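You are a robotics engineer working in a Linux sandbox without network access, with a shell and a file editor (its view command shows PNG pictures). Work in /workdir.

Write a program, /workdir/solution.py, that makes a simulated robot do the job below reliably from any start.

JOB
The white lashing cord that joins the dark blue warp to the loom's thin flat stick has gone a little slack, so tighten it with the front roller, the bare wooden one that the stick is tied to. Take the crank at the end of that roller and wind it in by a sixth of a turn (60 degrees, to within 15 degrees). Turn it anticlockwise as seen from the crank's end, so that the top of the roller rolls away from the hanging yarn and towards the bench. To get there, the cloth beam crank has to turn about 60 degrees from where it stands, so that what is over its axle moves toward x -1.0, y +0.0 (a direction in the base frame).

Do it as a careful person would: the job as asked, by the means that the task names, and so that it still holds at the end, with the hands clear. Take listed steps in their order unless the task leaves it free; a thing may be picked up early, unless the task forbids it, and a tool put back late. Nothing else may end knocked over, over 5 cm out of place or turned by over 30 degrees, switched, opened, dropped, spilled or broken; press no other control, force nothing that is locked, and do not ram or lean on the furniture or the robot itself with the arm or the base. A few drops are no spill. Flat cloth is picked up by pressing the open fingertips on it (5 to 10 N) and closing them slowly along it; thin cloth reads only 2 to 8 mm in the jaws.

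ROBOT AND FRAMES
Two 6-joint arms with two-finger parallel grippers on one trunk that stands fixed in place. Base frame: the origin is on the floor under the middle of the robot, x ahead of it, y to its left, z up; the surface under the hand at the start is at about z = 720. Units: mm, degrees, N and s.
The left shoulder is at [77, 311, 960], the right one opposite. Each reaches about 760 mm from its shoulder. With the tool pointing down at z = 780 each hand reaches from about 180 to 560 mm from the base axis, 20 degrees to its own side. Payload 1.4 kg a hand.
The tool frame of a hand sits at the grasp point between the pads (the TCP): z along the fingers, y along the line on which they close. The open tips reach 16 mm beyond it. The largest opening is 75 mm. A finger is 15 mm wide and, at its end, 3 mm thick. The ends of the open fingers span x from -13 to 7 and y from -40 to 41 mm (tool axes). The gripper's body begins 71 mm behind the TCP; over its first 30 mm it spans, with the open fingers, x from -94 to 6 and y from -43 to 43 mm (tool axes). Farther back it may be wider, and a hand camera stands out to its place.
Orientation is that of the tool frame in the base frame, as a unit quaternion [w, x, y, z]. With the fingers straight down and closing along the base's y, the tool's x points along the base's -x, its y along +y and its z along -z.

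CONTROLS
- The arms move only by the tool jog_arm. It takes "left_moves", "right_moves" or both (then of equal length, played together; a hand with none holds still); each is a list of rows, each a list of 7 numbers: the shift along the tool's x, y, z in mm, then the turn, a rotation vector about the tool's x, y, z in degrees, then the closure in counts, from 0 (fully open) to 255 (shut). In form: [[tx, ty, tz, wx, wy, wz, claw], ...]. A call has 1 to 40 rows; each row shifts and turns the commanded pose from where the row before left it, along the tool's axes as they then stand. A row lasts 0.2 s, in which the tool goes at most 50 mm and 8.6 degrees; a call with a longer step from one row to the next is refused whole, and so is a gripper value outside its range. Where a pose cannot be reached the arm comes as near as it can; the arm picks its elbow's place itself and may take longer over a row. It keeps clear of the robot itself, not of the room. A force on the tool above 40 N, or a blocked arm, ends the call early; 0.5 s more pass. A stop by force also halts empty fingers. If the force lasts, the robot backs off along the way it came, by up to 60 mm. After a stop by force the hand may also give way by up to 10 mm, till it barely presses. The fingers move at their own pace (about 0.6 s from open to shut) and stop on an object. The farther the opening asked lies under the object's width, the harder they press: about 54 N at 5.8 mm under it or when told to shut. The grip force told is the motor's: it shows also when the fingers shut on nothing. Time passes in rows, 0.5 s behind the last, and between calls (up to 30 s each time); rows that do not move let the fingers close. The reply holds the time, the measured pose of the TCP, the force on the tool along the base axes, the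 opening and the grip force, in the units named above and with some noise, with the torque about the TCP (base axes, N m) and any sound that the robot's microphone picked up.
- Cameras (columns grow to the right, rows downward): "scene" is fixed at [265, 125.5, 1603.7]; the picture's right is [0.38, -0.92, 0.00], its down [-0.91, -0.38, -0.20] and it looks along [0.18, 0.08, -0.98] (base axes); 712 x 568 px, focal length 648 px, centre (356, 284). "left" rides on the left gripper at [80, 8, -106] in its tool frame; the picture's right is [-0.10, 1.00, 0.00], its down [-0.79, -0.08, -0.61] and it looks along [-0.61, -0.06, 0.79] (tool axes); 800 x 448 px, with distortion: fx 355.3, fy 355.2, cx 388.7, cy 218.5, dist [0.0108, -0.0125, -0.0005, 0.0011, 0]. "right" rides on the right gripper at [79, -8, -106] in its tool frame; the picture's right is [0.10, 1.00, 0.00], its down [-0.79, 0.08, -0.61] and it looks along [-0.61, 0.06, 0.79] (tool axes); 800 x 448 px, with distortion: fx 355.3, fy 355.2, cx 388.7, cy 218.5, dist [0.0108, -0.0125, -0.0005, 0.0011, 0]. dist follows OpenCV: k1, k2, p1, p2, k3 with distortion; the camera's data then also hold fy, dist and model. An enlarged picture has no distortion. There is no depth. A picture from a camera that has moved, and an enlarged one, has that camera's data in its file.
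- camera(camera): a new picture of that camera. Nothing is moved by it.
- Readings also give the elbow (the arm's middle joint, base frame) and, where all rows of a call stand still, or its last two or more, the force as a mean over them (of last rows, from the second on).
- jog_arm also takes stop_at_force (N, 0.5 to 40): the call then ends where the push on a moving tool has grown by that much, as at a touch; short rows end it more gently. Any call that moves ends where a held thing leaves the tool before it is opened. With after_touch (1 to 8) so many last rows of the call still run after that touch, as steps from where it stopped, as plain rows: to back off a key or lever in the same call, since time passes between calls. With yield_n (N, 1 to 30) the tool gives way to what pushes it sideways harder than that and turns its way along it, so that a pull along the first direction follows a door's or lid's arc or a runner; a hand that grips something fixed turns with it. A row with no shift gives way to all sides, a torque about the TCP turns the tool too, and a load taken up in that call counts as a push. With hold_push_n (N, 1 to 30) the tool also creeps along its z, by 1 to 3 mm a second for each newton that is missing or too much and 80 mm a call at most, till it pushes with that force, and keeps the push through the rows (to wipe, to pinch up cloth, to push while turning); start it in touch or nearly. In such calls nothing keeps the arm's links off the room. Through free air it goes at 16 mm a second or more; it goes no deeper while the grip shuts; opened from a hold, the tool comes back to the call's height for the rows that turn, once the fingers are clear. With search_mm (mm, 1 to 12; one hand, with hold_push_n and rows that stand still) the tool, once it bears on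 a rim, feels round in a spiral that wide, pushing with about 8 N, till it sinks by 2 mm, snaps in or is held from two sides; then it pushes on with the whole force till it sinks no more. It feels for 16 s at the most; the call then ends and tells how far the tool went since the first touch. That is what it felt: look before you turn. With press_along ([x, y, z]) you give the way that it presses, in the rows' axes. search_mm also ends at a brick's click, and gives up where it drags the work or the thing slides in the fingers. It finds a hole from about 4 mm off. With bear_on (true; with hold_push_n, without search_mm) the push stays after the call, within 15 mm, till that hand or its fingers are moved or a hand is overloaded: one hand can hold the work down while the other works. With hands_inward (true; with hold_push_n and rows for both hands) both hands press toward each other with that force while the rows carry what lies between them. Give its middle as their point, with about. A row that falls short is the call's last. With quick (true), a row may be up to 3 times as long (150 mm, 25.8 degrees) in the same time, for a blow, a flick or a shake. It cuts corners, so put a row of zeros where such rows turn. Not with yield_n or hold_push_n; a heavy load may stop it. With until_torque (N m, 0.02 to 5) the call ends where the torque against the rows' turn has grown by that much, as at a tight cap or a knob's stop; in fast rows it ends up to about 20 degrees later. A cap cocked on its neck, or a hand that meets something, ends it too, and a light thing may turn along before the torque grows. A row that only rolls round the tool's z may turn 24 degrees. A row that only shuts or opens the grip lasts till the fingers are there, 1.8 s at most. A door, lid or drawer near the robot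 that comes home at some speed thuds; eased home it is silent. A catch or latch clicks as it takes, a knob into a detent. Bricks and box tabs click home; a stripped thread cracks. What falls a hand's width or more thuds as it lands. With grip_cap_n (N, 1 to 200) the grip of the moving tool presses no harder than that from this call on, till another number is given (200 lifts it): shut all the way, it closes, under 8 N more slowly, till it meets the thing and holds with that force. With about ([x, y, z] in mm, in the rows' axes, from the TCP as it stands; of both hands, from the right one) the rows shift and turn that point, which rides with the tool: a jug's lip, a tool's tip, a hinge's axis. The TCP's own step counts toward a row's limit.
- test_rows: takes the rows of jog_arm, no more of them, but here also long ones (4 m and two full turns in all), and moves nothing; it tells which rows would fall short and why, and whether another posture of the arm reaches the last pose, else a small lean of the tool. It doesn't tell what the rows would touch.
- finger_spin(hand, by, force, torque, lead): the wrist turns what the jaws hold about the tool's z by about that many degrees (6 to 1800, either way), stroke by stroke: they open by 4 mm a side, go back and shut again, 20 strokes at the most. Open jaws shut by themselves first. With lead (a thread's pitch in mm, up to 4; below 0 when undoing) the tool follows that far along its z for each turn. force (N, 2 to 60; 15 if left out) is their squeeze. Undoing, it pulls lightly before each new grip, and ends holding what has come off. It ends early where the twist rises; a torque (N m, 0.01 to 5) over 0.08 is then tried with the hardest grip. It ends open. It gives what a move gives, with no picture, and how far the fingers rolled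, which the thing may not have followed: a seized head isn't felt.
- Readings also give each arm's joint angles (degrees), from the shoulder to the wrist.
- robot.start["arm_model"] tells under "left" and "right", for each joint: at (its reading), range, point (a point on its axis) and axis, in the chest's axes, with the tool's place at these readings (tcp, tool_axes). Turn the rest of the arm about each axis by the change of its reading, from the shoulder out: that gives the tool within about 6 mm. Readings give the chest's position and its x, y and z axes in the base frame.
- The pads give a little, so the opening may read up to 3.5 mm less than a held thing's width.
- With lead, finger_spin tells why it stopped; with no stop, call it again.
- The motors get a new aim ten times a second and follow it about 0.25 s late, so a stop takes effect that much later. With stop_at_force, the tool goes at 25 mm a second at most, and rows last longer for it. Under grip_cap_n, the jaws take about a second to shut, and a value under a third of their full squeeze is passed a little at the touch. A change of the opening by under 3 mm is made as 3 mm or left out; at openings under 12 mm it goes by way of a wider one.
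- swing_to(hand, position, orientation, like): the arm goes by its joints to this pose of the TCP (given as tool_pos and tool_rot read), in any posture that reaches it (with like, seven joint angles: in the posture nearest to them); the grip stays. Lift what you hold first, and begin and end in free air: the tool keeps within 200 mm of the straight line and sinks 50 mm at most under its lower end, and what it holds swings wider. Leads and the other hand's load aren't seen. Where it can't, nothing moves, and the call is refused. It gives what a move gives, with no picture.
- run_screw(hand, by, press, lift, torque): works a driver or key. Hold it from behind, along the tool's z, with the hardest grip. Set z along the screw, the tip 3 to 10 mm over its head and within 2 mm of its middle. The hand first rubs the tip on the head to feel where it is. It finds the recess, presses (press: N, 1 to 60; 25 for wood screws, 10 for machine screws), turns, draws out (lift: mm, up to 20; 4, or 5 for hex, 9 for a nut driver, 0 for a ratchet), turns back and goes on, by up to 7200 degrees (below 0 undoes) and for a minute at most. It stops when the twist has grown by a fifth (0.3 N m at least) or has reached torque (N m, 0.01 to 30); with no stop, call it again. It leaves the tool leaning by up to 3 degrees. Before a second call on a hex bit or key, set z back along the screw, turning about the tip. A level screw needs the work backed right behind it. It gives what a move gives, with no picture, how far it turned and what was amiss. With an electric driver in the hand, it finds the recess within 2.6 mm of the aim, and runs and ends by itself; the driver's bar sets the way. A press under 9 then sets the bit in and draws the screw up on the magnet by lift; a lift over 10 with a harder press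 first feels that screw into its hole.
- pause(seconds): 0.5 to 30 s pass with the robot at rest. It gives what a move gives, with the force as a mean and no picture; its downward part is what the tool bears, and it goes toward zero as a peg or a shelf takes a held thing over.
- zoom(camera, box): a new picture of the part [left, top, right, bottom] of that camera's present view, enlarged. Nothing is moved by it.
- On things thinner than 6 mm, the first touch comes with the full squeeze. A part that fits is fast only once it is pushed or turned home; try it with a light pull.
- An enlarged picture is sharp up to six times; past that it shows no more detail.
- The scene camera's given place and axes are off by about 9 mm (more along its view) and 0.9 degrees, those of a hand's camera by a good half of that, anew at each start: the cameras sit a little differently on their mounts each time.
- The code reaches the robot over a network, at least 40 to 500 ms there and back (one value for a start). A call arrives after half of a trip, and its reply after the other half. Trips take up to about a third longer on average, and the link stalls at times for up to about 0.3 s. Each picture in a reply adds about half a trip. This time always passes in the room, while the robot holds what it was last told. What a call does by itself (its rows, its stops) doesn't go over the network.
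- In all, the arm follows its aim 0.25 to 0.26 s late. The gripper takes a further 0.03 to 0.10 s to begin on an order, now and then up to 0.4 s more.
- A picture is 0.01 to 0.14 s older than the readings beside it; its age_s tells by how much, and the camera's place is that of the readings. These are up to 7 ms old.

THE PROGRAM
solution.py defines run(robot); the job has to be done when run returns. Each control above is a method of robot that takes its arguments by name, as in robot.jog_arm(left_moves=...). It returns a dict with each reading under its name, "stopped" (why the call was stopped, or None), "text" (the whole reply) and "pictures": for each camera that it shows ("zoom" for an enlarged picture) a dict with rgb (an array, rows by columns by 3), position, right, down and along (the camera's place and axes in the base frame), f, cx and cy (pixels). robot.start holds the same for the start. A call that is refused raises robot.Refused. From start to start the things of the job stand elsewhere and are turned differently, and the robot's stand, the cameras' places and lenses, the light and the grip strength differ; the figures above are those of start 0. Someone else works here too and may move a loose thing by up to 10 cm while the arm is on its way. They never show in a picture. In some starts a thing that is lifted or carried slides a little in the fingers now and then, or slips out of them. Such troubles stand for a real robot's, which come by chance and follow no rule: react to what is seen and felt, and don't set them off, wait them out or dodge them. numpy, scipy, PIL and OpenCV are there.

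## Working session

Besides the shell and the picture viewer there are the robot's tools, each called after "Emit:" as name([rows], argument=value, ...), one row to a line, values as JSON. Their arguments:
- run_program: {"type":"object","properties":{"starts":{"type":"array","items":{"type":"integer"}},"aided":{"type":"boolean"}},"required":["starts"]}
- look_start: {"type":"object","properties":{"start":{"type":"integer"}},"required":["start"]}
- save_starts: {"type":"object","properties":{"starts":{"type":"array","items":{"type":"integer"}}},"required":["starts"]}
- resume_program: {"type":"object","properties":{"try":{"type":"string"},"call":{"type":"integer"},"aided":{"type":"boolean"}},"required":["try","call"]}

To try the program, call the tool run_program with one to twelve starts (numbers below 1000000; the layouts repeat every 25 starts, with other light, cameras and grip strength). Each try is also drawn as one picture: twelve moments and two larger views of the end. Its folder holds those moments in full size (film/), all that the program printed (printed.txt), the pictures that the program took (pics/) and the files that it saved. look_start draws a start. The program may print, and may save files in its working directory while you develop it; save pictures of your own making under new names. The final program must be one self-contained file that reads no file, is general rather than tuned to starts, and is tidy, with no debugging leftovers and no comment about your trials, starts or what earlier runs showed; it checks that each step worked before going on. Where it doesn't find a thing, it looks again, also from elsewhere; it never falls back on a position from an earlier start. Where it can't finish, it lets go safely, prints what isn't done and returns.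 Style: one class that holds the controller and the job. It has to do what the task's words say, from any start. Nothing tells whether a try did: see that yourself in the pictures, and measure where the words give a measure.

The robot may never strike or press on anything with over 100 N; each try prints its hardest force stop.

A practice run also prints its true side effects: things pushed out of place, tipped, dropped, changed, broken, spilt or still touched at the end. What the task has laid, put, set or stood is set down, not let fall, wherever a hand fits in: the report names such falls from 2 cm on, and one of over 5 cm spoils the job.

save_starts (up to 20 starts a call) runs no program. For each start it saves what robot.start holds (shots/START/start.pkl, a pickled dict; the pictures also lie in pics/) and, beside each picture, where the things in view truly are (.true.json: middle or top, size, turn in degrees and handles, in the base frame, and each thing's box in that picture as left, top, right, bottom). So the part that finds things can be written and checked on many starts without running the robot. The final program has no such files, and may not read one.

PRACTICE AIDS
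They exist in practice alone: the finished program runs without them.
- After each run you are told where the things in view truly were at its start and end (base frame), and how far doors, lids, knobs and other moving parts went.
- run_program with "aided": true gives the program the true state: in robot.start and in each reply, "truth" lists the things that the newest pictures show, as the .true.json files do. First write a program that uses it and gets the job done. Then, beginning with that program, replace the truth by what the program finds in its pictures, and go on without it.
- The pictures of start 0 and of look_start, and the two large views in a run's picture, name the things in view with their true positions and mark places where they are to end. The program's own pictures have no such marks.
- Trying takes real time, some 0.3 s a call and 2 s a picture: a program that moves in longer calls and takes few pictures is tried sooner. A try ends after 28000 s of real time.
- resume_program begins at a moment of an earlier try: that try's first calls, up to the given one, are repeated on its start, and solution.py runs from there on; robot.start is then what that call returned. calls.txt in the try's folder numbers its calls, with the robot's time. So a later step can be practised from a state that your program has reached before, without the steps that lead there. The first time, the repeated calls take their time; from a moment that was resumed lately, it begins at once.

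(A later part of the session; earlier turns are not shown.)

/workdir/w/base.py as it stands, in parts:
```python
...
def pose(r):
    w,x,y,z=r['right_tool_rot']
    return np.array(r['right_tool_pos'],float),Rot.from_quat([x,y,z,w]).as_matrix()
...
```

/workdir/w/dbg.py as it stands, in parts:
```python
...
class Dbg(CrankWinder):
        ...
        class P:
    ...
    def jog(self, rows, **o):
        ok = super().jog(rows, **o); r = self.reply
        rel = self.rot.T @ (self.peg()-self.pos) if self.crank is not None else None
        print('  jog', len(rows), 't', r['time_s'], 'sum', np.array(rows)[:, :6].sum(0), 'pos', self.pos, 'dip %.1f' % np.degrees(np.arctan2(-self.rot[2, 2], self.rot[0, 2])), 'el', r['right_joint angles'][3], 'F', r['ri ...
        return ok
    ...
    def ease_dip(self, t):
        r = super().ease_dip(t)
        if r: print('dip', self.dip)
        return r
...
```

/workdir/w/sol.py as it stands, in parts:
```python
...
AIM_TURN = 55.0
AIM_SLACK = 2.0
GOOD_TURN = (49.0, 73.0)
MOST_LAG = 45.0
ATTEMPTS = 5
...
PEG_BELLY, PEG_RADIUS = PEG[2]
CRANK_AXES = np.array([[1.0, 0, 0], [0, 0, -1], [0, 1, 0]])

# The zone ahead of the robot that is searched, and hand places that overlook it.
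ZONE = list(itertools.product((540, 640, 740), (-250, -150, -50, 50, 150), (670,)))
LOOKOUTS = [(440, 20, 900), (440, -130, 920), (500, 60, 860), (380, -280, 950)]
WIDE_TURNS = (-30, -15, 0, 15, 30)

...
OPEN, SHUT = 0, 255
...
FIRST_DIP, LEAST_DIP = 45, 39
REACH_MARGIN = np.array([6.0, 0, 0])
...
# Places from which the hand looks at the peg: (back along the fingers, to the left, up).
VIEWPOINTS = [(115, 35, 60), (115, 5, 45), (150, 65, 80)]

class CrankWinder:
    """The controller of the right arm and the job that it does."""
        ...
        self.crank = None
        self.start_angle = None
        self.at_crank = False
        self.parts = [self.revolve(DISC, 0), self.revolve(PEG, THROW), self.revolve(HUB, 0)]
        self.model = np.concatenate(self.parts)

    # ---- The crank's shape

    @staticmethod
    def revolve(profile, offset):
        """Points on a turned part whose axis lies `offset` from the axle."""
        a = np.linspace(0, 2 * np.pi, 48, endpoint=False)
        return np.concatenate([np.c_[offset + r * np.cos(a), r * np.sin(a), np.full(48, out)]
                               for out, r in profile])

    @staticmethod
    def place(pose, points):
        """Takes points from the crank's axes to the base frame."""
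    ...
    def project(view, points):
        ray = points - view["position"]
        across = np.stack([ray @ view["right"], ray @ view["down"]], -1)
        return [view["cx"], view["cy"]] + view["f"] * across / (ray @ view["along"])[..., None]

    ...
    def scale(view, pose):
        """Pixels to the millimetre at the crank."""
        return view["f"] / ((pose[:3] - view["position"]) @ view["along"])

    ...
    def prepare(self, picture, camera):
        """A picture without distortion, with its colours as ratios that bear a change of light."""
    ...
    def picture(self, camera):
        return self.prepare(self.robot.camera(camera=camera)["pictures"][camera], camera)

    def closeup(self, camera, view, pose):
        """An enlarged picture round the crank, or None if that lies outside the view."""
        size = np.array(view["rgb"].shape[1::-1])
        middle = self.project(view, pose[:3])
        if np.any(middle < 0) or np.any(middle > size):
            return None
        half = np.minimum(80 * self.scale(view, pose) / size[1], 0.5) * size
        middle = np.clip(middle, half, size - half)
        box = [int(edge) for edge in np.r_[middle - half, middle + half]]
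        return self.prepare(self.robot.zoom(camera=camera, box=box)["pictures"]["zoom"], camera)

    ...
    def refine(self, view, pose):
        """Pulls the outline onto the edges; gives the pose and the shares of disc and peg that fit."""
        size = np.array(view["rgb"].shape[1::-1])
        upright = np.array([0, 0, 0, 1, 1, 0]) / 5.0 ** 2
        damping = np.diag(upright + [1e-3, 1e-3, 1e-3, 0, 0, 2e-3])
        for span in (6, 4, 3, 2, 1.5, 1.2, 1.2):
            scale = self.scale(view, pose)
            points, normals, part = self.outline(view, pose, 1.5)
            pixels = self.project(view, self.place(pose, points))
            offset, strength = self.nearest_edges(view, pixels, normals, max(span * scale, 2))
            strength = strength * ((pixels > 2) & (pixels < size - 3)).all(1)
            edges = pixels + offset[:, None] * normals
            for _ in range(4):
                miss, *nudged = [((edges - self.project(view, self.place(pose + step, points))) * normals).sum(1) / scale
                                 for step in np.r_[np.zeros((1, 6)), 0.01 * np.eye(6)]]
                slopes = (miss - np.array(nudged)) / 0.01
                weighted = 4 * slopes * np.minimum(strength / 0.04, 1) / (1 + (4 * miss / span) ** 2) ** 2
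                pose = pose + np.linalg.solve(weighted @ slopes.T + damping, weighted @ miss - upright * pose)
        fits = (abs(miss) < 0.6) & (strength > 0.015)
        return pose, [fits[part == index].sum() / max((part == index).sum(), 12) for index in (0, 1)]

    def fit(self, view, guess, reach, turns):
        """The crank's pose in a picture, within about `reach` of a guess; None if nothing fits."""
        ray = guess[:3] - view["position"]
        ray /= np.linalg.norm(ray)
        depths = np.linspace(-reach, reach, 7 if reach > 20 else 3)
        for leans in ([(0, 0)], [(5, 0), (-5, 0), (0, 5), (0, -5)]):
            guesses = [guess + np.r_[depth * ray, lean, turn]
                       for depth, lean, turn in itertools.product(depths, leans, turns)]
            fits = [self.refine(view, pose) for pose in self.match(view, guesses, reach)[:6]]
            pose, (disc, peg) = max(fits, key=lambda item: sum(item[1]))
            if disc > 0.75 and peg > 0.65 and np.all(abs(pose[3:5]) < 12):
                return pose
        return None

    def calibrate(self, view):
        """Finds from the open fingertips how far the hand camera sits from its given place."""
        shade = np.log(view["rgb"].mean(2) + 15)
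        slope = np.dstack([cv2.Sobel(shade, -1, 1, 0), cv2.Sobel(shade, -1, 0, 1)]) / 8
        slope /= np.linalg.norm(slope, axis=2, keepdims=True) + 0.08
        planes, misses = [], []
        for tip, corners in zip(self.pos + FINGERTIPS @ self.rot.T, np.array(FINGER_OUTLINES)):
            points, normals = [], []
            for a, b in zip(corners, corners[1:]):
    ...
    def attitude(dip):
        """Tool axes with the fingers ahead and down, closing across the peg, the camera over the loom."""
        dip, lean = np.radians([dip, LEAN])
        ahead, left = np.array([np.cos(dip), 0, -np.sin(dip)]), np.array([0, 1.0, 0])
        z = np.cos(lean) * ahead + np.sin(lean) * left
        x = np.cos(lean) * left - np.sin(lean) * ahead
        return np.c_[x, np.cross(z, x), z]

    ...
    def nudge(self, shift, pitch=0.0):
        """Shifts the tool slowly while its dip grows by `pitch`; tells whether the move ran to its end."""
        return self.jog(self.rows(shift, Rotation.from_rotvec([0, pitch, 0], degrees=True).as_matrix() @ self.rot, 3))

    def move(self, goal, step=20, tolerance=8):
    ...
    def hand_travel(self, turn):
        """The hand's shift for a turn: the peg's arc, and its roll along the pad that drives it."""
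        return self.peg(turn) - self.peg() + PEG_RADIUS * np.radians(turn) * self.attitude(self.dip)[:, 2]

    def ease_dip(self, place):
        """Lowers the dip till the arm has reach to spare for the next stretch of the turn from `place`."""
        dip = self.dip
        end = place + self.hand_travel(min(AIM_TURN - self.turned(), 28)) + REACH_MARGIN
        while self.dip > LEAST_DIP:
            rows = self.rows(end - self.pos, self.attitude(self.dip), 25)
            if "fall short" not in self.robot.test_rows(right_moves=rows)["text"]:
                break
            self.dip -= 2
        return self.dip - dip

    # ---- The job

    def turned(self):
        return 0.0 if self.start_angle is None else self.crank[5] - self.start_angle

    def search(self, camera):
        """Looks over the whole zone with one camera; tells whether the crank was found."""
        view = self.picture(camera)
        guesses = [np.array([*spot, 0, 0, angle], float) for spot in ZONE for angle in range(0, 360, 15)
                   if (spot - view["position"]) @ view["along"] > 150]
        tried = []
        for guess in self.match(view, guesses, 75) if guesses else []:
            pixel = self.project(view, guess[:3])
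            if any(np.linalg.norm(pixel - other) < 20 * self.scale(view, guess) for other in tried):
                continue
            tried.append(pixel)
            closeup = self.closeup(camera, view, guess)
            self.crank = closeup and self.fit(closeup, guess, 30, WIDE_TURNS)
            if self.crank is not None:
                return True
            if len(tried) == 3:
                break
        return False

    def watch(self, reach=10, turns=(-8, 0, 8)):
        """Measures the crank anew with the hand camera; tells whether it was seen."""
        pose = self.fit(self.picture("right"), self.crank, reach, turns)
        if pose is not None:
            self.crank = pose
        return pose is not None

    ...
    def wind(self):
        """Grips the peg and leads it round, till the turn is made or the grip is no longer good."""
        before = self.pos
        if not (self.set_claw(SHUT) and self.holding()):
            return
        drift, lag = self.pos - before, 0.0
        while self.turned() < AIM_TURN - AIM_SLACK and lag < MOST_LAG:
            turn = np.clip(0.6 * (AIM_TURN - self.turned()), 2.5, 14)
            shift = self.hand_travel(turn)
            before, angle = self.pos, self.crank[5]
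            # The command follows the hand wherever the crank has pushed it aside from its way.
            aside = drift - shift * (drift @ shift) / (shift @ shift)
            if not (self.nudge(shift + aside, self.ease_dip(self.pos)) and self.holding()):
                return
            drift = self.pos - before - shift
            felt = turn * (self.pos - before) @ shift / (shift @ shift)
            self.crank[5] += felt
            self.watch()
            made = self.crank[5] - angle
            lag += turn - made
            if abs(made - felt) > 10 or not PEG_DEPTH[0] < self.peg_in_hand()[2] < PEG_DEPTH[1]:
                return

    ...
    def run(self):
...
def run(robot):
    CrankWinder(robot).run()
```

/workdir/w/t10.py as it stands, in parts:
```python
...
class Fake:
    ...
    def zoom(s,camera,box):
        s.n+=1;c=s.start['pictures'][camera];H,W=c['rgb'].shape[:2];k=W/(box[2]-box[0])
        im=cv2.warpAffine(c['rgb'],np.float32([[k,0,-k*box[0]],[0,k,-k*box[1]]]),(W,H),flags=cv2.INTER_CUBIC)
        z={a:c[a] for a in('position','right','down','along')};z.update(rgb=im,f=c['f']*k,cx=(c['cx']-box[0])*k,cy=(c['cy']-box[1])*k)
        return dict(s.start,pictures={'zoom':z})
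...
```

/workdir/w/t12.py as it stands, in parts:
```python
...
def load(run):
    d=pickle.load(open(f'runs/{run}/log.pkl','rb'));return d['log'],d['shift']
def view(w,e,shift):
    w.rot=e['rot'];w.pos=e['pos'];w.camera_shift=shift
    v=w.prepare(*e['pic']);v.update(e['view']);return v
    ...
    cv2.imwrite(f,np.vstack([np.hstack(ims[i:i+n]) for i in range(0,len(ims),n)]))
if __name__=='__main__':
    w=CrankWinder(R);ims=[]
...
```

Emit:
run_program(starts=[67,61,81,53,39,63,66,74], aided=true)

```text
start 67: the program ran to its end; ended at 46 s after 48 calls; force stops 0; side effects: none; picture: runs/015_start67/film.png
truly, at the start (base frame, mm): cloth beam crank middle [640.0, 372.0, 665.0], turned to -60.0 degrees (shut 0.0, open 360.0); threading hook middle [490.0, -270.0, 724.0], turned -78.0 degrees; apron tie middle [663.0, 122.0, 668.0]; cloth beam pawl middle [669.0, 41.0, 692.0], turned to 1.7 degrees (shut 0.0, open 100.0); apron tie middle [661.0, 276.0, 668.0]; lashing cord middle [619.0, 278.0, 589.0]; long wound shuttle middle [415.0, -469.0, 727.0], turned -89.0 degrees
truly, at the end (base frame, mm): cloth beam crank middle [640.0, 372.0, 665.0], turned to -7.0 degrees (shut 0.0, open 360.0); cloth beam pawl middle [671.0, 41.0, 693.0], turned to 5.4 degrees (shut 0.0, open 100.0); apron tie middle [662.0, 115.0, 666.0]; threading hook middle [490.0, -270.0, 724.0], turned -78.0 degrees; apron tie middle [661.0, 283.0, 666.0]; knot tail middle [801.0, 171.0, 626.0]; lashing cord middle [619.0, 278.0, 589.0]; knot tail middle [809.0, 192.0, 628.0]; cone of yarn middle [845.0, -229.0, 805.0], turned 70.0 degrees; knot tail middle [809.0, 223.0, 611.0]; marker thread middle [963.0, 143.0, 678.0]; pick-up stick middle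 [572.0, -455.0, 722.0], turned -92.0 degrees
truly, parts that move: cloth beam crank turns from 0 (shut) to 360 (open) degrees: -60 at the start, -60 to -7 on the way, -7 at the end; cloth beam pawl turns from 0 (shut) to 100 (open) degrees: 1.7 at the start, -0 to 5.9 on the way, 5.4 at the end
The front roller is wound in by 55 degrees. fails 0 grips 1

start 61: the program ran to its end; ended at 56 s after 53 calls; force stops 0; side effects: none; picture: runs/015_start61/film.png
truly, at the start (base frame, mm): cloth beam crank middle [690.0, 322.0, 665.0], turned to -60.0 degrees (shut 0.0, open 360.0); threading hook middle [540.0, -323.0, 724.0], turned -78.0 degrees; long wound shuttle middle [465.0, -522.0, 727.0], turned -89.0 degrees
truly, at the end (base frame, mm): cloth beam crank middle [690.0, 322.0, 665.0], turned to -5.8 degrees (shut 0.0, open 360.0); cloth beam pawl middle [721.0, -9.0, 694.0], turned to 5.8 degrees (shut 0.0, open 100.0); apron tie middle [712.0, 65.0, 666.0]; cone of yarn middle [895.0, -282.0, 805.0], turned 70.0 degrees; knot tail middle [850.0, 121.0, 627.0]; apron tie middle [711.0, 233.0, 666.0]; knot tail middle [859.0, 142.0, 628.0]; lashing cord middle [669.0, 228.0, 589.0]; knot tail middle [859.0, 173.0, 611.0]; pick-up stick middle [622.0, -508.0, 722.0], turned -92.0 degrees; warp stick middle [678.0, -512.0, 721.0], turned -90.0 degrees; warp stick middle [709.0, -518.0, 721.0], turned -90.0 degrees; cone of yarn middle [905.0, -422.0, 805.0], turned 70.0 degrees
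truly, parts that move: cloth beam crank turns from 0 (shut) to 360 (open) degrees: -60 at the start, -60 to -5.8 on the way, -5.8 at the end; cloth beam pawl turns from 0 (shut) to 100 (open) degrees: 1.7 at the start, 0.3 to 6.2 on the way, 5.8 at the end
The front roller is wound in by 54 degrees. fails 1 grips 1

start 81: the program ran to its end; ended at 73 s after 59 calls; force stops 0; side effects: none; picture: runs/015_start81/film.png
truly, at the start (base frame, mm): cloth beam crank middle [690.0, 372.0, 665.0], turned to -60.0 degrees (shut 0.0, open 360.0); threading hook middle [540.0, -272.0, 724.0], turned -78.0 degrees; long wound shuttle middle [465.0, -471.0, 727.0], turned -89.0 degrees; weaving comb middle [546.0, -498.0, 725.0], turned -97.0 degrees; apron tie middle [710.0, 477.0, 669.0]; pick-up stick middle [622.0, -457.0, 722.0], turned -92.0 degrees
truly, at the end (base frame, mm): cloth beam crank middle [690.0, 372.0, 665.0], turned to -6.1 degrees (shut 0.0, open 360.0); cloth beam pawl middle [721.0, 41.0, 693.0], turned to 5.7 degrees (shut 0.0, open 100.0); apron tie middle [712.0, 115.0, 666.0]; threading hook middle [540.0, -272.0, 724.0], turned -78.0 degrees; apron tie middle [711.0, 283.0, 666.0]; knot tail middle [851.0, 171.0, 626.0]; knot tail middle [859.0, 192.0, 628.0]; lashing cord middle [669.0, 278.0, 589.0]; cone of yarn middle [895.0, -231.0, 805.0], turned 70.0 degrees; knot tail middle [859.0, 223.0, 612.0]; marker thread middle [1013.0, 143.0, 678.0]; apron tie middle [710.0, 470.0, 666.0]; pick-up stick middle [622.0, -457.0, 722.0], turned -92.0 degrees
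truly, parts that move: cloth beam crank turns from 0 (shut) to 360 (open) degrees: -60 at the start, -60 to -6.1 on the way, -6.1 at the end; cloth beam pawl turns from 0 (shut) to 100 (open) degrees: 1.7 at the start, -0 to 6.2 on the way, 5.7 at the end
The front roller is wound in by 53 degrees. fails 0 grips 1

start 53: the program ran to its end; ended at 60 s after 52 calls; force stops 0; side effects: none; picture: runs/015_start53/film.png
truly, at the start (base frame, mm): cloth beam crank middle [640.0, 372.0, 665.0], turned to -60.0 degrees (shut 0.0, open 360.0); threading hook middle [490.0, -278.0, 724.0], turned -78.0 degrees; long wound shuttle middle [415.0, -477.0, 727.0], turned -89.0 degrees; pick-up stick middle [572.0, -463.0, 722.0], turned -92.0 degrees; weaving comb middle [496.0, -504.0, 725.0], turned -97.0 degrees; warp stick middle [628.0, -467.0, 721.0], turned -90.0 degrees
truly, at the end (base frame, mm): cloth beam crank middle [640.0, 372.0, 665.0], turned to -4.7 degrees (shut 0.0, open 360.0); cloth beam pawl middle [671.0, 41.0, 694.0], turned to 6.1 degrees (shut 0.0, open 100.0); apron tie middle [662.0, 115.0, 666.0]; threading hook middle [490.0, -278.0, 724.0], turned -78.0 degrees; apron tie middle [661.0, 282.0, 666.0]; knot tail middle [800.0, 171.0, 628.0]; lashing cord middle [619.0, 279.0, 589.0]; knot tail middle [808.0, 194.0, 629.0]; cone of yarn middle [845.0, -237.0, 805.0], turned 70.0 degrees; knot tail middle [808.0, 224.0, 612.0]; marker thread middle [963.0, 143.0, 678.0]
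truly, parts that move: cloth beam crank turns from 0 (shut) to 360 (open) degrees: -60 at the start, -60 to -4.7 on the way, -4.7 at the end; cloth beam pawl turns from 0 (shut) to 100 (open) degrees: 1.7 at the start, -0 to 6.1 on the way, 6.1 at the end
The front roller is wound in by 54 degrees. fails 0 grips 1

start 39: the program ran to its end; ended at 60 s after 47 calls; force stops 0; side effects: none; picture: runs/015_start39/film.png
truly, at the start (base frame, mm): cloth beam crank middle [690.0, 372.0, 665.0], turned to -60.0 degrees (shut 0.0, open 360.0); threading hook middle [540.0, -268.0, 724.0], turned -78.0 degrees; long wound shuttle middle [465.0, -467.0, 727.0], turned -89.0 degrees
truly, at the end (base frame, mm): cloth beam crank middle [690.0, 372.0, 665.0], turned to -5.4 degrees (shut 0.0, open 360.0); cloth beam pawl middle [721.0, 41.0, 694.0], turned to 5.9 degrees (shut 0.0, open 100.0); apron tie middle [712.0, 115.0, 666.0]; threading hook middle [540.0, -268.0, 724.0], turned -78.0 degrees; apron tie middle [711.0, 283.0, 666.0]; knot tail middle [851.0, 171.0, 626.0]; lashing cord middle [669.0, 278.0, 589.0]; knot tail middle [859.0, 193.0, 628.0]; cone of yarn middle [895.0, -227.0, 805.0], turned 70.0 degrees; knot tail middle [859.0, 223.0, 612.0]; pick-up stick middle [622.0, -453.0, 722.0], turned -92.0 degrees
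truly, parts that move: cloth beam crank turns from 0 (shut) to 360 (open) degrees: -60 at the start, -60.1 to -5.4 on the way, -5.4 at the end; cloth beam pawl turns from 0 (shut) to 100 (open) degrees: 1.7 at the start, -0 to 7 on the way, 5.9 at the end
The front roller is wound in by 56 degrees. fails 0 grips 1

start 63: the program ran to its end; ended at 55 s after 47 calls; force stops 0; side effects: none; picture: runs/015_start63/film.png
truly, at the start (base frame, mm): cloth beam crank middle [640.0, 372.0, 665.0], turned to -60.0 degrees (shut 0.0, open 360.0); threading hook middle [490.0, -264.0, 724.0], turned -78.0 degrees; long wound shuttle middle [415.0, -463.0, 727.0], turned -89.0 degrees
truly, at the end (base frame, mm): cloth beam crank middle [640.0, 372.0, 665.0], turned to -5.8 degrees (shut 0.0, open 360.0); cloth beam pawl middle [671.0, 41.0, 694.0], turned to 5.8 degrees (shut 0.0, open 100.0); apron tie middle [662.0, 115.0, 666.0]; threading hook middle [490.0, -264.0, 724.0], turned -78.0 degrees; apron tie middle [661.0, 283.0, 666.0]; knot tail middle [801.0, 171.0, 626.0]; lashing cord middle [619.0, 278.0, 589.0]; knot tail middle [809.0, 192.0, 628.0]; cone of yarn middle [845.0, -223.0, 805.0], turned 70.0 degrees; knot tail middle [809.0, 223.0, 611.0]; pick-up stick middle [572.0, -449.0, 722.0], turned -92.0 degrees; marker thread middle [963.0, 143.0, 678.0]
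truly, parts that move: cloth beam crank turns from 0 (shut) to 360 (open) degrees: -60 at the start, -60 to -5.8 on the way, -5.8 at the end; cloth beam pawl turns from 0 (shut) to 100 (open) degrees: 1.7 at the start, -0 to 6.5 on the way, 5.8 at the end
The front roller is wound in by 54 degrees. fails 0 grips 1

start 66: the program ran to its end; ended at 42 s after 48 calls; force stops 0; side effects: none; picture: runs/015_start66/film.png
truly, at the start (base frame, mm): cloth beam crank middle [690.0, 372.0, 665.0], turned to -60.0 degrees (shut 0.0, open 360.0); threading hook middle [540.0, -296.0, 724.0], turned -78.0 degrees
truly, at the end (base frame, mm): cloth beam crank middle [690.0, 372.0, 665.0], turned to -7.3 degrees (shut 0.0, open 360.0); cloth beam pawl middle [721.0, 41.0, 693.0], turned to 5.3 degrees (shut 0.0, open 100.0); apron tie middle [712.0, 115.0, 666.0]; threading hook middle [540.0, -296.0, 724.0], turned -78.0 degrees; apron tie middle [711.0, 282.0, 666.0]; knot tail middle [851.0, 171.0, 626.0]; lashing cord middle [669.0, 278.0, 589.0]; knot tail middle [859.0, 192.0, 628.0]; cone of yarn middle [895.0, -255.0, 805.0], turned 70.0 degrees; knot tail middle [859.0, 223.0, 611.0]; marker thread middle [1013.0, 143.0, 678.0]
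truly, parts that move: cloth beam crank turns from 0 (shut) to 360 (open) degrees: -60 at the start, -60 to -7.3 on the way, -7.3 at the end; cloth beam pawl turns from 0 (shut) to 100 (open) degrees: 1.7 at the start, -0 to 5.7 on the way, 5.3 at the end
The front roller is wound in by 53 degrees. fails 0 grips 1

start 74: the program ran to its end; ended at 48 s after 52 calls; force stops 0; side effects: none; picture: runs/015_start74/film.png
truly, at the start (base frame, mm): cloth beam crank middle [640.0, 372.0, 665.0], turned to -60.0 degrees (shut 0.0, open 360.0); threading hook middle [490.0, -266.0, 724.0], turned -78.0 degrees; long wound shuttle middle [415.0, -465.0, 727.0], turned -89.0 degrees; pick-up stick middle [572.0, -451.0, 722.0], turned -92.0 degrees; weaving comb middle [496.0, -492.0, 725.0], turned -97.0 degrees; warp stick middle [628.0, -455.0, 721.0], turned -90.0 degrees; apron tie middle [660.0, 477.0, 669.0]; warp stick middle [659.0, -461.0, 721.0], turned -90.0 degrees; apron tie middle [659.0, 640.0, 669.0]; cloth beam pawl middle [669.0, 41.0, 692.0], turned to 1.7 degrees (shut 0.0, open 100.0); warp stick middle [690.0, -467.0, 721.0], turned -90.0 degrees
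truly, at the end (base frame, mm): cloth beam crank middle [640.0, 372.0, 665.0], turned to -4.5 degrees (shut 0.0, open 360.0); cloth beam pawl middle [671.0, 41.0, 694.0], turned to 6.2 degrees (shut 0.0, open 100.0); apron tie middle [662.0, 115.0, 666.0]; threading hook middle [490.0, -266.0, 724.0], turned -78.0 degrees; apron tie middle [661.0, 283.0, 666.0]; knot tail middle [799.0, 171.0, 629.0]; lashing cord middle [619.0, 278.0, 590.0]; cone of yarn middle [845.0, -225.0, 805.0], turned 70.0 degrees; knot tail middle [808.0, 193.0, 630.0]; knot tail middle [808.0, 223.0, 613.0]; apron tie middle [660.0, 470.0, 666.0]; apron tie middle [659.0, 632.0, 666.0]; pick-up stick middle [572.0, -451.0, 722.0], turned -92.0 degrees; marker thread middle [963.0, 143.0, 678.0]
truly, parts that move: cloth beam crank turns from 0 (shut) to 360 (open) degrees: -60 at the start, -60 to -4.5 on the way, -4.5 at the end; cloth beam pawl turns from 0 (shut) to 100 (open) degrees: 1.7 at the start, -0 to 6.2 on the way, 6.2 at the end
The front roller is wound in by 54 degrees. fails 0 grips 1
```

```bash
cd /workdir && python3 - <<'E'
import glob,re
for r in sorted(glob.glob('runs/015_*')):
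    a=[];b=[]
    for l in open(r+'/trace.txt').read().splitlines()[2:]:
        if 'FIT' in l:
            e=re.search(r'err \[([^]]*)\]',l)[1].split()[5];sh=re.findall(r'\[([^]]*)\]',l)[1].split()
            (b if l.startswith('ZOOM') else a).append('%5.1f(%3.0f,%3.0f)'%(float(e),float(sh[0]),float(sh[1])))
    print(r);print(' '.join(a));print(' '.join(b))
E
grep ZOOM runs/015_start67/trace.txt | cut -c1-60
```

```text
runs/015_start39
 -2.3( 95, 92)  -5.1( 96, 98)  -2.9( 98,100)  -2.6( 98,100)  -1.6(100,100)  -0.9(100, 96)  -1.2(100, 94)  -1.1( 99, 97)  -1.6( 90, 96)
 -2.6(100,100)  -2.6(100, 98)  -2.1( 99,100)  -2.7(100,100)  -1.9(100, 98)  -1.1(100,100)  -1.5(100, 97)  -1.1(100, 94)  -2.3( 99,100)
runs/015_start53
  6.6( 98, 87)   0.7( 96,100)   0.2( 99,100)   0.5( 98,100)   0.7( 99, 98)   0.5( 99,100)  -0.1( 99,100)  -0.2( 99,100)  -0.4( 99,100)  -0.9(100,100)  -0.2( 94, 85)
  0.5(100,100)  -0.3( 99,100)  -0.3(100,100)   0.0(100,100)   0.3( 99, 98)  -0.0(100, 98)  -0.2( 99,100)  -0.6( 98,100)  -0.8( 99, 97)  -1.0(100, 97)  -0.5( 99,100)
runs/015_start61
  2.2( 90, 70)  -1.3( 96, 94)   0.0( 99, 94)  -0.2( 97, 96)   0.9( 99, 96)   0.7( 97, 95)   0.4( 99, 94)  -0.4( 98, 97)  -0.3(100,100)  -0.1( 90, 53)  -0.7( 94, 65)
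  0.5( 99, 93)  -0.5( 99,100)  -0.1( 99,100)  -0.0( 99,100)   0.6( 99,100)   0.5( 98,100)   0.0( 99,100)  -0.9( 99,100)  -0.6(100,100)  -0.3( 98, 89)  -0.4(100, 79)
runs/015_start63
  5.8( 99, 90)   0.1( 97, 96)   1.9(100, 98)   2.6( 99,100)   0.4( 94,100)   2.8( 92, 98)   2.3(100, 97)   1.9( 99, 94)   1.4( 98, 93)   2.3( 88, 98)
  1.9(100,100)   1.1( 99,100)   2.0( 99,100)   2.4( 99, 98)   0.3( 96,100)   2.1( 99,100)   1.9(100, 97)   2.0( 99, 97)   1.5(100,100)   1.3( 99,100)
runs/015_start66
  0.8( 95, 93)  -0.7( 99,100)  -0.7( 99, 98)  -1.3( 96, 98)  -1.1( 96,100)   0.7( 90, 95)   0.2(100,100)  -0.3(100,100)  -0.4(100,100)  -0.1( 97, 98)
 -0.7( 99,100)  -0.7(100,100)  -0.7(100,100)  -1.7( 97, 98)  -1.1( 97, 98)   0.5( 92,100)   0.0(100,100)  -0.5(100,100)  -0.4(100,100)  -0.7( 98,100)
runs/015_start67
  4.2( 98, 86)   0.2( 89, 98)   0.2( 99,100)   0.1( 89, 98)   1.1( 98, 96)   1.2( 99, 95)   0.8( 97, 97)   0.9( 97, 90)   1.1( 97, 89)   2.9( 75,100)
  1.1(100,100)   0.8( 93,100)   0.4( 99,100)  -0.1( 91,100)  -1.2( 98,100)   1.9(100, 98)   0.7( 99, 97)   0.8( 97, 97)   0.9( 99, 93)   0.5( 99,100)
runs/015_start74
  5.0( 99, 87)   3.5( 98,100)   2.6( 99,100)   2.5( 99,100)   2.9( 99, 98)   2.8( 99,100)   2.1(100,100)   2.1(100,100)   1.6(100,100)   1.6( 97,100)   1.9( 95, 71)
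  2.2(100,100)   1.8( 99,100)   2.1(100,100)   2.1(100,100)   2.7( 99,100)   2.8(100, 98)   2.1( 99,100)   2.0( 99,100)   1.4( 99,100)   1.6( 99,100)   1.6( 99,100)
runs/015_start81
  9.5( 93, 85)   5.1( 98, 83)   4.7( 99, 91)   4.9(100, 92)   5.1( 98, 78)   5.7( 96, 93)   5.8( 96, 97)   5.0( 88, 94)   4.8( 99, 83)   4.7( 99, 90)   4.4( 99, 83)   4.5( 95, 69)
  4.6( 99,100)   4.5(100, 89)   4.7( 99, 92)   4.4( 99, 98)   4.6( 98, 98)   5.4( 98, 98)   4.5( 94, 97)   4.7( 88, 97)   4.3( 95,100)   4.8( 99, 86)   4.4( 99, 90)   3.7( 97,100)
ZOOM (448, 800, 3) 3.105826062482409 FIT ok [638.3  16.4 669
ZOOM (448, 800, 3) 1.9096538136785814 FIT ok [639.6   6.8 66
ZOOM (448, 800, 3) 1.6335491134252742 FIT ok [639.3   5.4 66
ZOOM (448, 800, 3) 1.527441598649029 FIT ok [639.1   4.8 668
ZOOM (448, 800, 3) 1.4463833380242048 FIT ok [639.8   4.5 66
ZOOM (448, 800, 3) 1.341120180129468 FIT ok [638.9   4.  669
ZOOM (448, 800, 3) 1.271601463551928 FIT ok [639.3   3.2 668
ZOOM (448, 800, 3) 1.2271320011258091 FIT ok [639.2   3.3 66
ZOOM (448, 800, 3) 1.203490008443569 FIT ok [639.3   2.7 668
ZOOM (448, 800, 3) 2.9009287925696596 FIT ok [639.3  14.3 66
```

```bash
cd /workdir && python3 - <<'E'
s=open('w/sol.py').read()
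old=s[s.index("    def closeup(self, camera, view, pose):"):s.index("    @staticmethod\n    def edge_field")]
s=s.replace(old,'')
s=s.replace('''    def calibrate(self, view):''','''    def fit_closely(self, camera, view, guess, reach, turns):
        """As `fit`, in a new, enlarged picture of the part of a view that lies round the guess."""
        size = np.array(view["rgb"].shape[1::-1])
        middle = self.project(view, guess[:3])
        if np.any(middle < 0) or np.any(middle > size):
            return None
        half = np.minimum((50 + reach) * self.scale(view, guess) / size[1], 0.5) * size
        middle = np.clip(middle, half, size - half)
        box = [int(edge) for edge in np.r_[middle - half, middle + half]]
        closeup = self.prepare(self.robot.zoom(camera=camera, box=box)["pictures"]["zoom"], camera)
        return self.fit(closeup, guess, reach, turns)

    def calibrate(self, view):''')
s=s.replace('''            closeup = self.closeup(camera, view, guess)
            self.crank = closeup and self.fit(closeup, guess, 30, WIDE_TURNS)
''','''            self.crank = self.fit_closely(camera, view, guess, 30, WIDE_TURNS)
''')
s=s.replace('''        pose = self.fit(self.picture("right"), self.crank, reach, turns)
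''','''        pose = self.fit_closely("right", self.picture("right"), self.crank, reach, turns)
''')
s=s.replace("WIDE_TURNS = (-30, -15, 0, 15, 30)","WIDE_TURNS = range(-45, 46, 15)")
s=s.replace("VIEWPOINTS = [(115, 35, 60), (115, 5, 45), (150, 65, 80)]","VIEWPOINTS = [(115, 35, 60), (150, 65, 80), (115, 5, 45)]")
open('w/sol.py','w').write(s)
E
cat > w/t13.py <<'E'
import sys;sys.path.insert(0,'w')
from t12 import *
import inspect as I, sol, textwrap
from multiprocessing import Pool
cv2.setNumThreads(1)
src=textwrap.dedent(I.getsource(CrankWinder.refine)).replace("fits = (abs(miss) < 0.6) & (strength > 0.015)","fits = (strength > 0.015) / (1 + (miss / 0.6) ** 2)")
ns=dict(vars(sol));exec(src,ns)
class Soft(CrankWinder): refine=ns['refine']
def job(run):
    L,sh=load(run);e=L[0];out=run.ljust(13)
    if e['pic'][1]!='scene': return None
    for C in (CrankWinder,Soft):
        w=C(R);v=view(w,e,sh);rec=[]
        f=w.refine;w.refine=lambda v,p:(rec.append(f(v,p)),rec[-1])[1]
        p=w.fit(v,e['guess'],30,WIDE_TURNS);b=max(rec,key=lambda i:sum(i[1]))
        out+=' | %s %6.1f %s  all %s'%('ok' if p is not None else 'NO',b[0][5]-210,np.round(b[1],2),sorted(set(int(round(r[0][5]-210)) for r in rec)))
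    return out
if __name__=='__main__':
    runs=[r[5:] for r in sorted(glob.glob('runs/01[0134]_*'))]
    with Pool(4) as P:
        for o in P.map(job,runs): o and print(o)
E
python3 w/t13.py
```

```text
010_start26   | ok  -10.7 [0.96 0.98]  all [-11, -10, -5] | ok  -10.7 [0.93 0.97]  all [-11, -10, -5]
010_start31   | ok   -0.5 [1. 1.]  all [-17, -16, -1, 0] | ok   -0.4 [0.98 0.98]  all [-17, -16, -1, 0]
010_start33   | ok    1.0 [1. 1.]  all [-1, 1] | ok    1.0 [0.99 0.99]  all [-1, 1]
010_start36   | ok    0.9 [0.95 1.  ]  all [1] | ok    1.0 [0.93 0.97]  all [1]
010_start39   | ok   -1.1 [0.99 0.98]  all [-12, -11, -1] | ok   -1.1 [0.95 0.96]  all [-12, -11, -1]
010_start41   | ok    0.0 [1. 1.]  all [-14, 0] | ok    0.0 [0.98 0.98]  all [-14, 0]
010_start42   | ok   -9.8 [0.99 0.98]  all [-10, 1] | ok    0.7 [0.89 0.97]  all [-10, 1]
010_start47   | ok   -0.5 [0.95 1.  ]  all [-1, 0] | ok   -0.4 [0.94 0.98]  all [-1, 0]
011_start14   | ok   -0.1 [1. 1.]  all [0] | ok   -0.2 [0.97 0.99]  all [0]
011_start16   | ok   -0.9 [0.98 0.97]  all [-41, -1] | ok   -1.0 [0.95 0.97]  all [-41, -1]
011_start31   | ok   -0.5 [1. 1.]  all [-16, 0] | ok   -0.5 [0.98 0.98]  all [-16, 0]
011_start39   | ok   -0.9 [0.99 0.98]  all [-12, -11, -1] | ok   -1.1 [0.95 0.96]  all [-12, -11, -1]
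011_start56   | ok   -0.2 [1. 1.]  all [0] | ok   -0.1 [0.98 0.99]  all [0]
011_start6    | ok    0.6 [0.91 1.  ]  all [1] | ok    0.6 [0.87 0.97]  all [1]
011_start64   | ok    1.4 [0.99 1.  ]  all [1, 2] | ok    1.3 [0.97 0.99]  all [1, 2]
011_start66   | ok  -15.7 [1.   0.98]  all [-16, -1] | ok   -0.7 [0.96 0.96]  all [-16, -1]
013_start39   | ok   -0.9 [0.99 0.98]  all [-12, -11, -1] | ok   -1.1 [0.95 0.96]  all [-12, -11, -1]
013_start50   | ok   -1.3 [0.98 0.97]  all [-14, -1] | ok   -1.2 [0.95 0.97]  all [-14, -1]
013_start51   | ok   -3.0 [1.   0.98]  all [-5, -3, -1] | ok   -3.0 [0.96 0.96]  all [-5, -3, -1]
013_start52   | ok   -0.9 [1. 1.]  all [-14, -1] | ok   -0.9 [0.96 0.98]  all [-14, -1]
013_start53   | ok   -2.3 [1.   0.98]  all [-3, -2] | ok   -2.3 [0.97 0.93]  all [-3, -2]
013_start54   | ok    0.0 [1. 1.]  all [0] | ok    0.1 [0.98 0.99]  all [0]
013_start55   | ok  -13.4 [0.98 0.98]  all [-13, 0] | ok  -13.4 [0.93 0.98]  all [-13, 0]
013_start57   | ok   -0.4 [1.   0.98]  all [-12, -1, 0] | ok   -0.5 [0.98 0.97]  all [-12, -1, 0]
013_start58   | ok  -43.5 [0.93 0.99]  all [-45, -44, 0] | ok    0.5 [0.89 0.97]  all [-45, -44, 0]
013_start59   | ok  -14.6 [0.99 0.98]  all [-15, 3] | ok    2.7 [0.95 0.96]  all [-15, 3]
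013_start60   | ok   -0.3 [0.96 1.  ]  all [0] | ok   -0.3 [0.93 0.99]  all [0]
013_start61   | ok   -0.3 [0.98 1.  ]  all [-28, 0] | ok   -0.3 [0.95 0.99]  all [-28, 0]
014_start62   | ok    1.8 [1.   0.98]  all [-5, 2] | ok    1.8 [0.98 0.98]  all [-5, 2]
014_start63   | ok  -17.6 [1.   0.97]  all [-18, -1] | ok   -1.1 [0.94 0.95]  all [-18, -1]
014_start65   | ok    1.3 [1. 1.]  all [1] | ok    1.4 [0.97 0.99]  all [1]
014_start67   | ok   -1.0 [0.97 1.  ]  all [-1] | ok   -1.0 [0.95 0.99]  all [-1]
014_start68   | ok   -0.2 [0.92 1.  ]  all [0] | ok   -0.2 [0.87 0.93]  all [0]
014_start69   | ok   -0.6 [1. 1.]  all [-1] | ok   -0.6 [0.98 0.96]  all [-1]
014_start70   | ok    1.7 [0.99 1.  ]  all [-32, 2] | ok    1.7 [0.95 0.98]  all [-32, 2]
014_start71   | ok    0.9 [1. 1.]  all [1] | ok    1.0 [0.96 0.98]  all [1]
014_start72   | ok   -0.1 [0.98 1.  ]  all [0, 3] | ok   -0.1 [0.94 0.99]  all [0, 3]
014_start73   | ok    0.4 [1. 1.]  all [0] | ok    0.3 [0.98 0.99]  all [0]
014_start74   | ok    2.0 [1. 1.]  all [2] | ok    2.0 [0.98 0.99]  all [2]
014_start81   | ok    0.5 [0.98 1.  ]  all [1] | ok    0.5 [0.93 0.99]  all [1]
```

```bash
cd /workdir && python3 - <<'E'
s=open('w/sol.py').read()
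s=s.replace("fits = (abs(miss) < 0.6) & (strength > 0.015)","fits = (strength > 0.015) / (1 + (miss / 0.6) ** 2)")
s=s.replace("gives the pose and the shares of disc and peg that fit.","gives the pose and how well disc and peg fit, 0 to 1.")
open('w/sol.py','w').write(s)
E
cat > w/t14.py <<'E'
import sys;sys.path.insert(0,'w')
from t12 import *
from multiprocessing import Pool
cv2.setNumThreads(1)
def best(w,v,g,reach,turns):
    rec=[];f=CrankWinder.refine
    w.refine=lambda v,p:(rec.append(f(w,v,p)),rec[-1])[1]
    w.fit(v,g,reach,turns);return max(rec,key=lambda i:sum(i[1]))
def job(run):
    L,sh=load(run);w=CrankWinder(R);out=[]
    for i,e in enumerate(L):
        if run[:3]=='015' and i>0 and i%2==0:
            v=view(w,e,sh);b=best(w,v,e['guess'],e['reach'],e['turns']);out.append(('true',*b[1],b[0][5]-270-e['now']))
            if i in (2,4,12):
                for d in (-70,70,180):
                    b=best(w,v,b[0]*[1,1,1,1,1,0]+[0,0,0,0,0,270+e['now']+d],10,(-8,0,8));out.append(('wrongangle',*b[1],b[0][5]-270-e['now']))
        if run[:3]=='012' and not e['ok']:
            v=view(w,e,sh);b=best(w,v,e['guess'],e['reach'],WIDE_TURNS);out.append(('wrongplace',*b[1],np.linalg.norm(b[0][:3]-L[-1]['best'][0][:3])))
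    return out
if __name__=='__main__':
    runs=[r[5:] for r in sorted(glob.glob('runs/01[25]_*'))]
    with Pool(4) as P: o=sum(P.map(job,runs),[])
    np.set_printoptions(precision=2,suppress=True,linewidth=200)
    a=np.array([x[1:] for x in o if x[0]=='true']);print(len(a),np.sort(a[:,0])[:8],np.sort(a[:,1])[:8])
    a=np.array([x[1:] for x in o if x[0]=='wrongangle' and abs(x[3])>10]);print(a[np.argsort(-a[:,1])][:12])
    print(np.array([x[1:] for x in o if x[0]=='wrongplace']))
E
python3 w/t14.py
```

```text
84 [0.88 0.89 0.89 0.9  0.9  0.91 0.92 0.92] [0.8  0.8  0.85 0.88 0.88 0.89 0.89 0.89]
[[ 0.44  0.99 68.38]
 [ 0.51  0.97 51.56]
 [ 0.58  0.94 73.88]
 [ 0.61  0.93 68.31]
 [ 0.45  0.92 60.11]
 [ 0.57  0.91 58.52]
 [ 0.87  0.54 73.43]
 [ 0.95  0.53 35.9 ]
 [ 0.95  0.51 62.56]
 [ 0.96  0.51 73.4 ]
 [ 0.91  0.51 79.11]
 [ 0.95  0.5  91.19]]
[[  0.5    0.91  20.14]
 [  0.37   0.6  200.61]
 [  0.46   0.41 227.16]
 [  0.9    0.66   3.96]
 [  0.35   0.49 200.48]
 [  0.36   0.58 197.19]
 [  0.13   0.58 309.25]
 [  0.29   0.54 221.71]
 [  0.25   0.59 131.07]
 [  0.31   0.37 158.71]
 [  0.93   0.68   4.56]
 [  0.26   0.52 154.53]
 [  0.37   0.38 116.44]
 [  0.07   0.49 279.39]
 [  0.35   0.53 136.41]
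 [  0.3    0.52 236.39]
 [  0.27   0.57 140.11]]
```

```bash
cd /workdir && python3 - <<'E'
s=open('w/sol.py').read()
s=s.replace('''            pose, (disc, peg) = max(fits, key=lambda item: sum(item[1]))
            if disc > 0.75 and peg > 0.65 and np.all(abs(pose[3:5]) < 12):
''','''            pose, scores = max(fits, key=lambda item: sum(item[1]))
            if min(scores) > LEAST_FIT and np.all(abs(pose[3:5]) < 12):
''')
s=s.replace('''CRANK_AXES = np.array([[1.0, 0, 0], [0, 0, -1], [0, 1, 0]])
''','''CRANK_AXES = np.array([[1.0, 0, 0], [0, 0, -1], [0, 1, 0]])
LEAST_FIT = 0.7
''')
s=s.replace("GOOD_TURN = (49.0, 73.0)\n","GOOD_TURN = (50.0, 73.0)\nLONGEST_STEP = 14.0\n")
s=s.replace("self.turned()), 2.5, 14)","self.turned()), 2.5, LONGEST_STEP)")
old=s[s.index("    def ease_dip(self, place):"):s.index("    # ---- The job")]
new='''    def ease_dip(self, place):
        """Lowers the dip till the arm can wind on for two steps from `place`; gives the dip's change."""
        dip = self.dip
        end = place + self.hand_travel(min(AIM_TURN - self.turned(), 2 * LONGEST_STEP)) + REACH_MARGIN
        while self.dip > LEAST_DIP:
            rows = self.rows(end - self.pos, self.attitude(self.dip), 25)
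            if "fall short" not in self.robot.test_rows(right_moves=rows)["text"]:
                break
            self.dip -= 2
        return self.dip - dip

'''
s=s.replace(old,new)
s=s.replace('''        return self.jog(self.rows(shift, Rotation.from_rotvec([0, pitch, 0], degrees=True).as_matrix() @ self.rot, 3))
''','''        rot = Rotation.from_rotvec([0, pitch, 0], degrees=True).as_matrix() @ self.rot
        return self.jog(self.rows(shift, rot, 3))
''')
open('w/sol.py','w').write(s)
E
cat > w/fault.py <<'E'


class Faulty(Dbg):
    """fault injection, chosen by a hash of the start pose"""
    n = 0; m = 0
    def search(self, camera):
        blind = (self.mode == 0 and camera == 'scene') or self.mode == 3
        r = not blind and super().search(camera)
        print('SEARCH', camera, r, self.pos)
        return r
    def holding(self):
        self.n += 1
        return super().holding() and self.n not in {0: (3,), 1: (4, 7), 2: (), 3: (), 4: range(3, 99)}[self.mode]
    def watch(self, *a):
        if self.mode == 2 and self.claw == SHUT: return False
        return super().watch(*a)
def run(robot):
    w = Faulty(robot)
    t = w.true
    w.mode = 1 if t[0] > 680 and t[1] > -10 else 4 if t[0] > 680 else 2 if t[1] < -10 else 3 if robot.start['left_tool_pos'][1] < 200 else 0
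    import contextlib, io
    buf = io.StringIO()
    try:
        with contextlib.redirect_stdout(buf): w.run()
    finally:
        open('trace.txt', 'w').write(buf.getvalue()); print('mode', w.mode, [l for l in buf.getvalue().splitlines() if l.startswith('The')], 'fails', buf.getvalue().count('FAIL'), 'grips', buf.getvalue().count('WIND'), 'searches', buf.getvalue().count('SEARCH'))
        pickle.dump(dict(log=w.log, shift=w.camera_shift), open('log.pkl', 'wb'))
E
cat w/sol.py w/dbg.py w/fault.py > solution.py; python3 -c "import solution"
```

```text
(no output)
```

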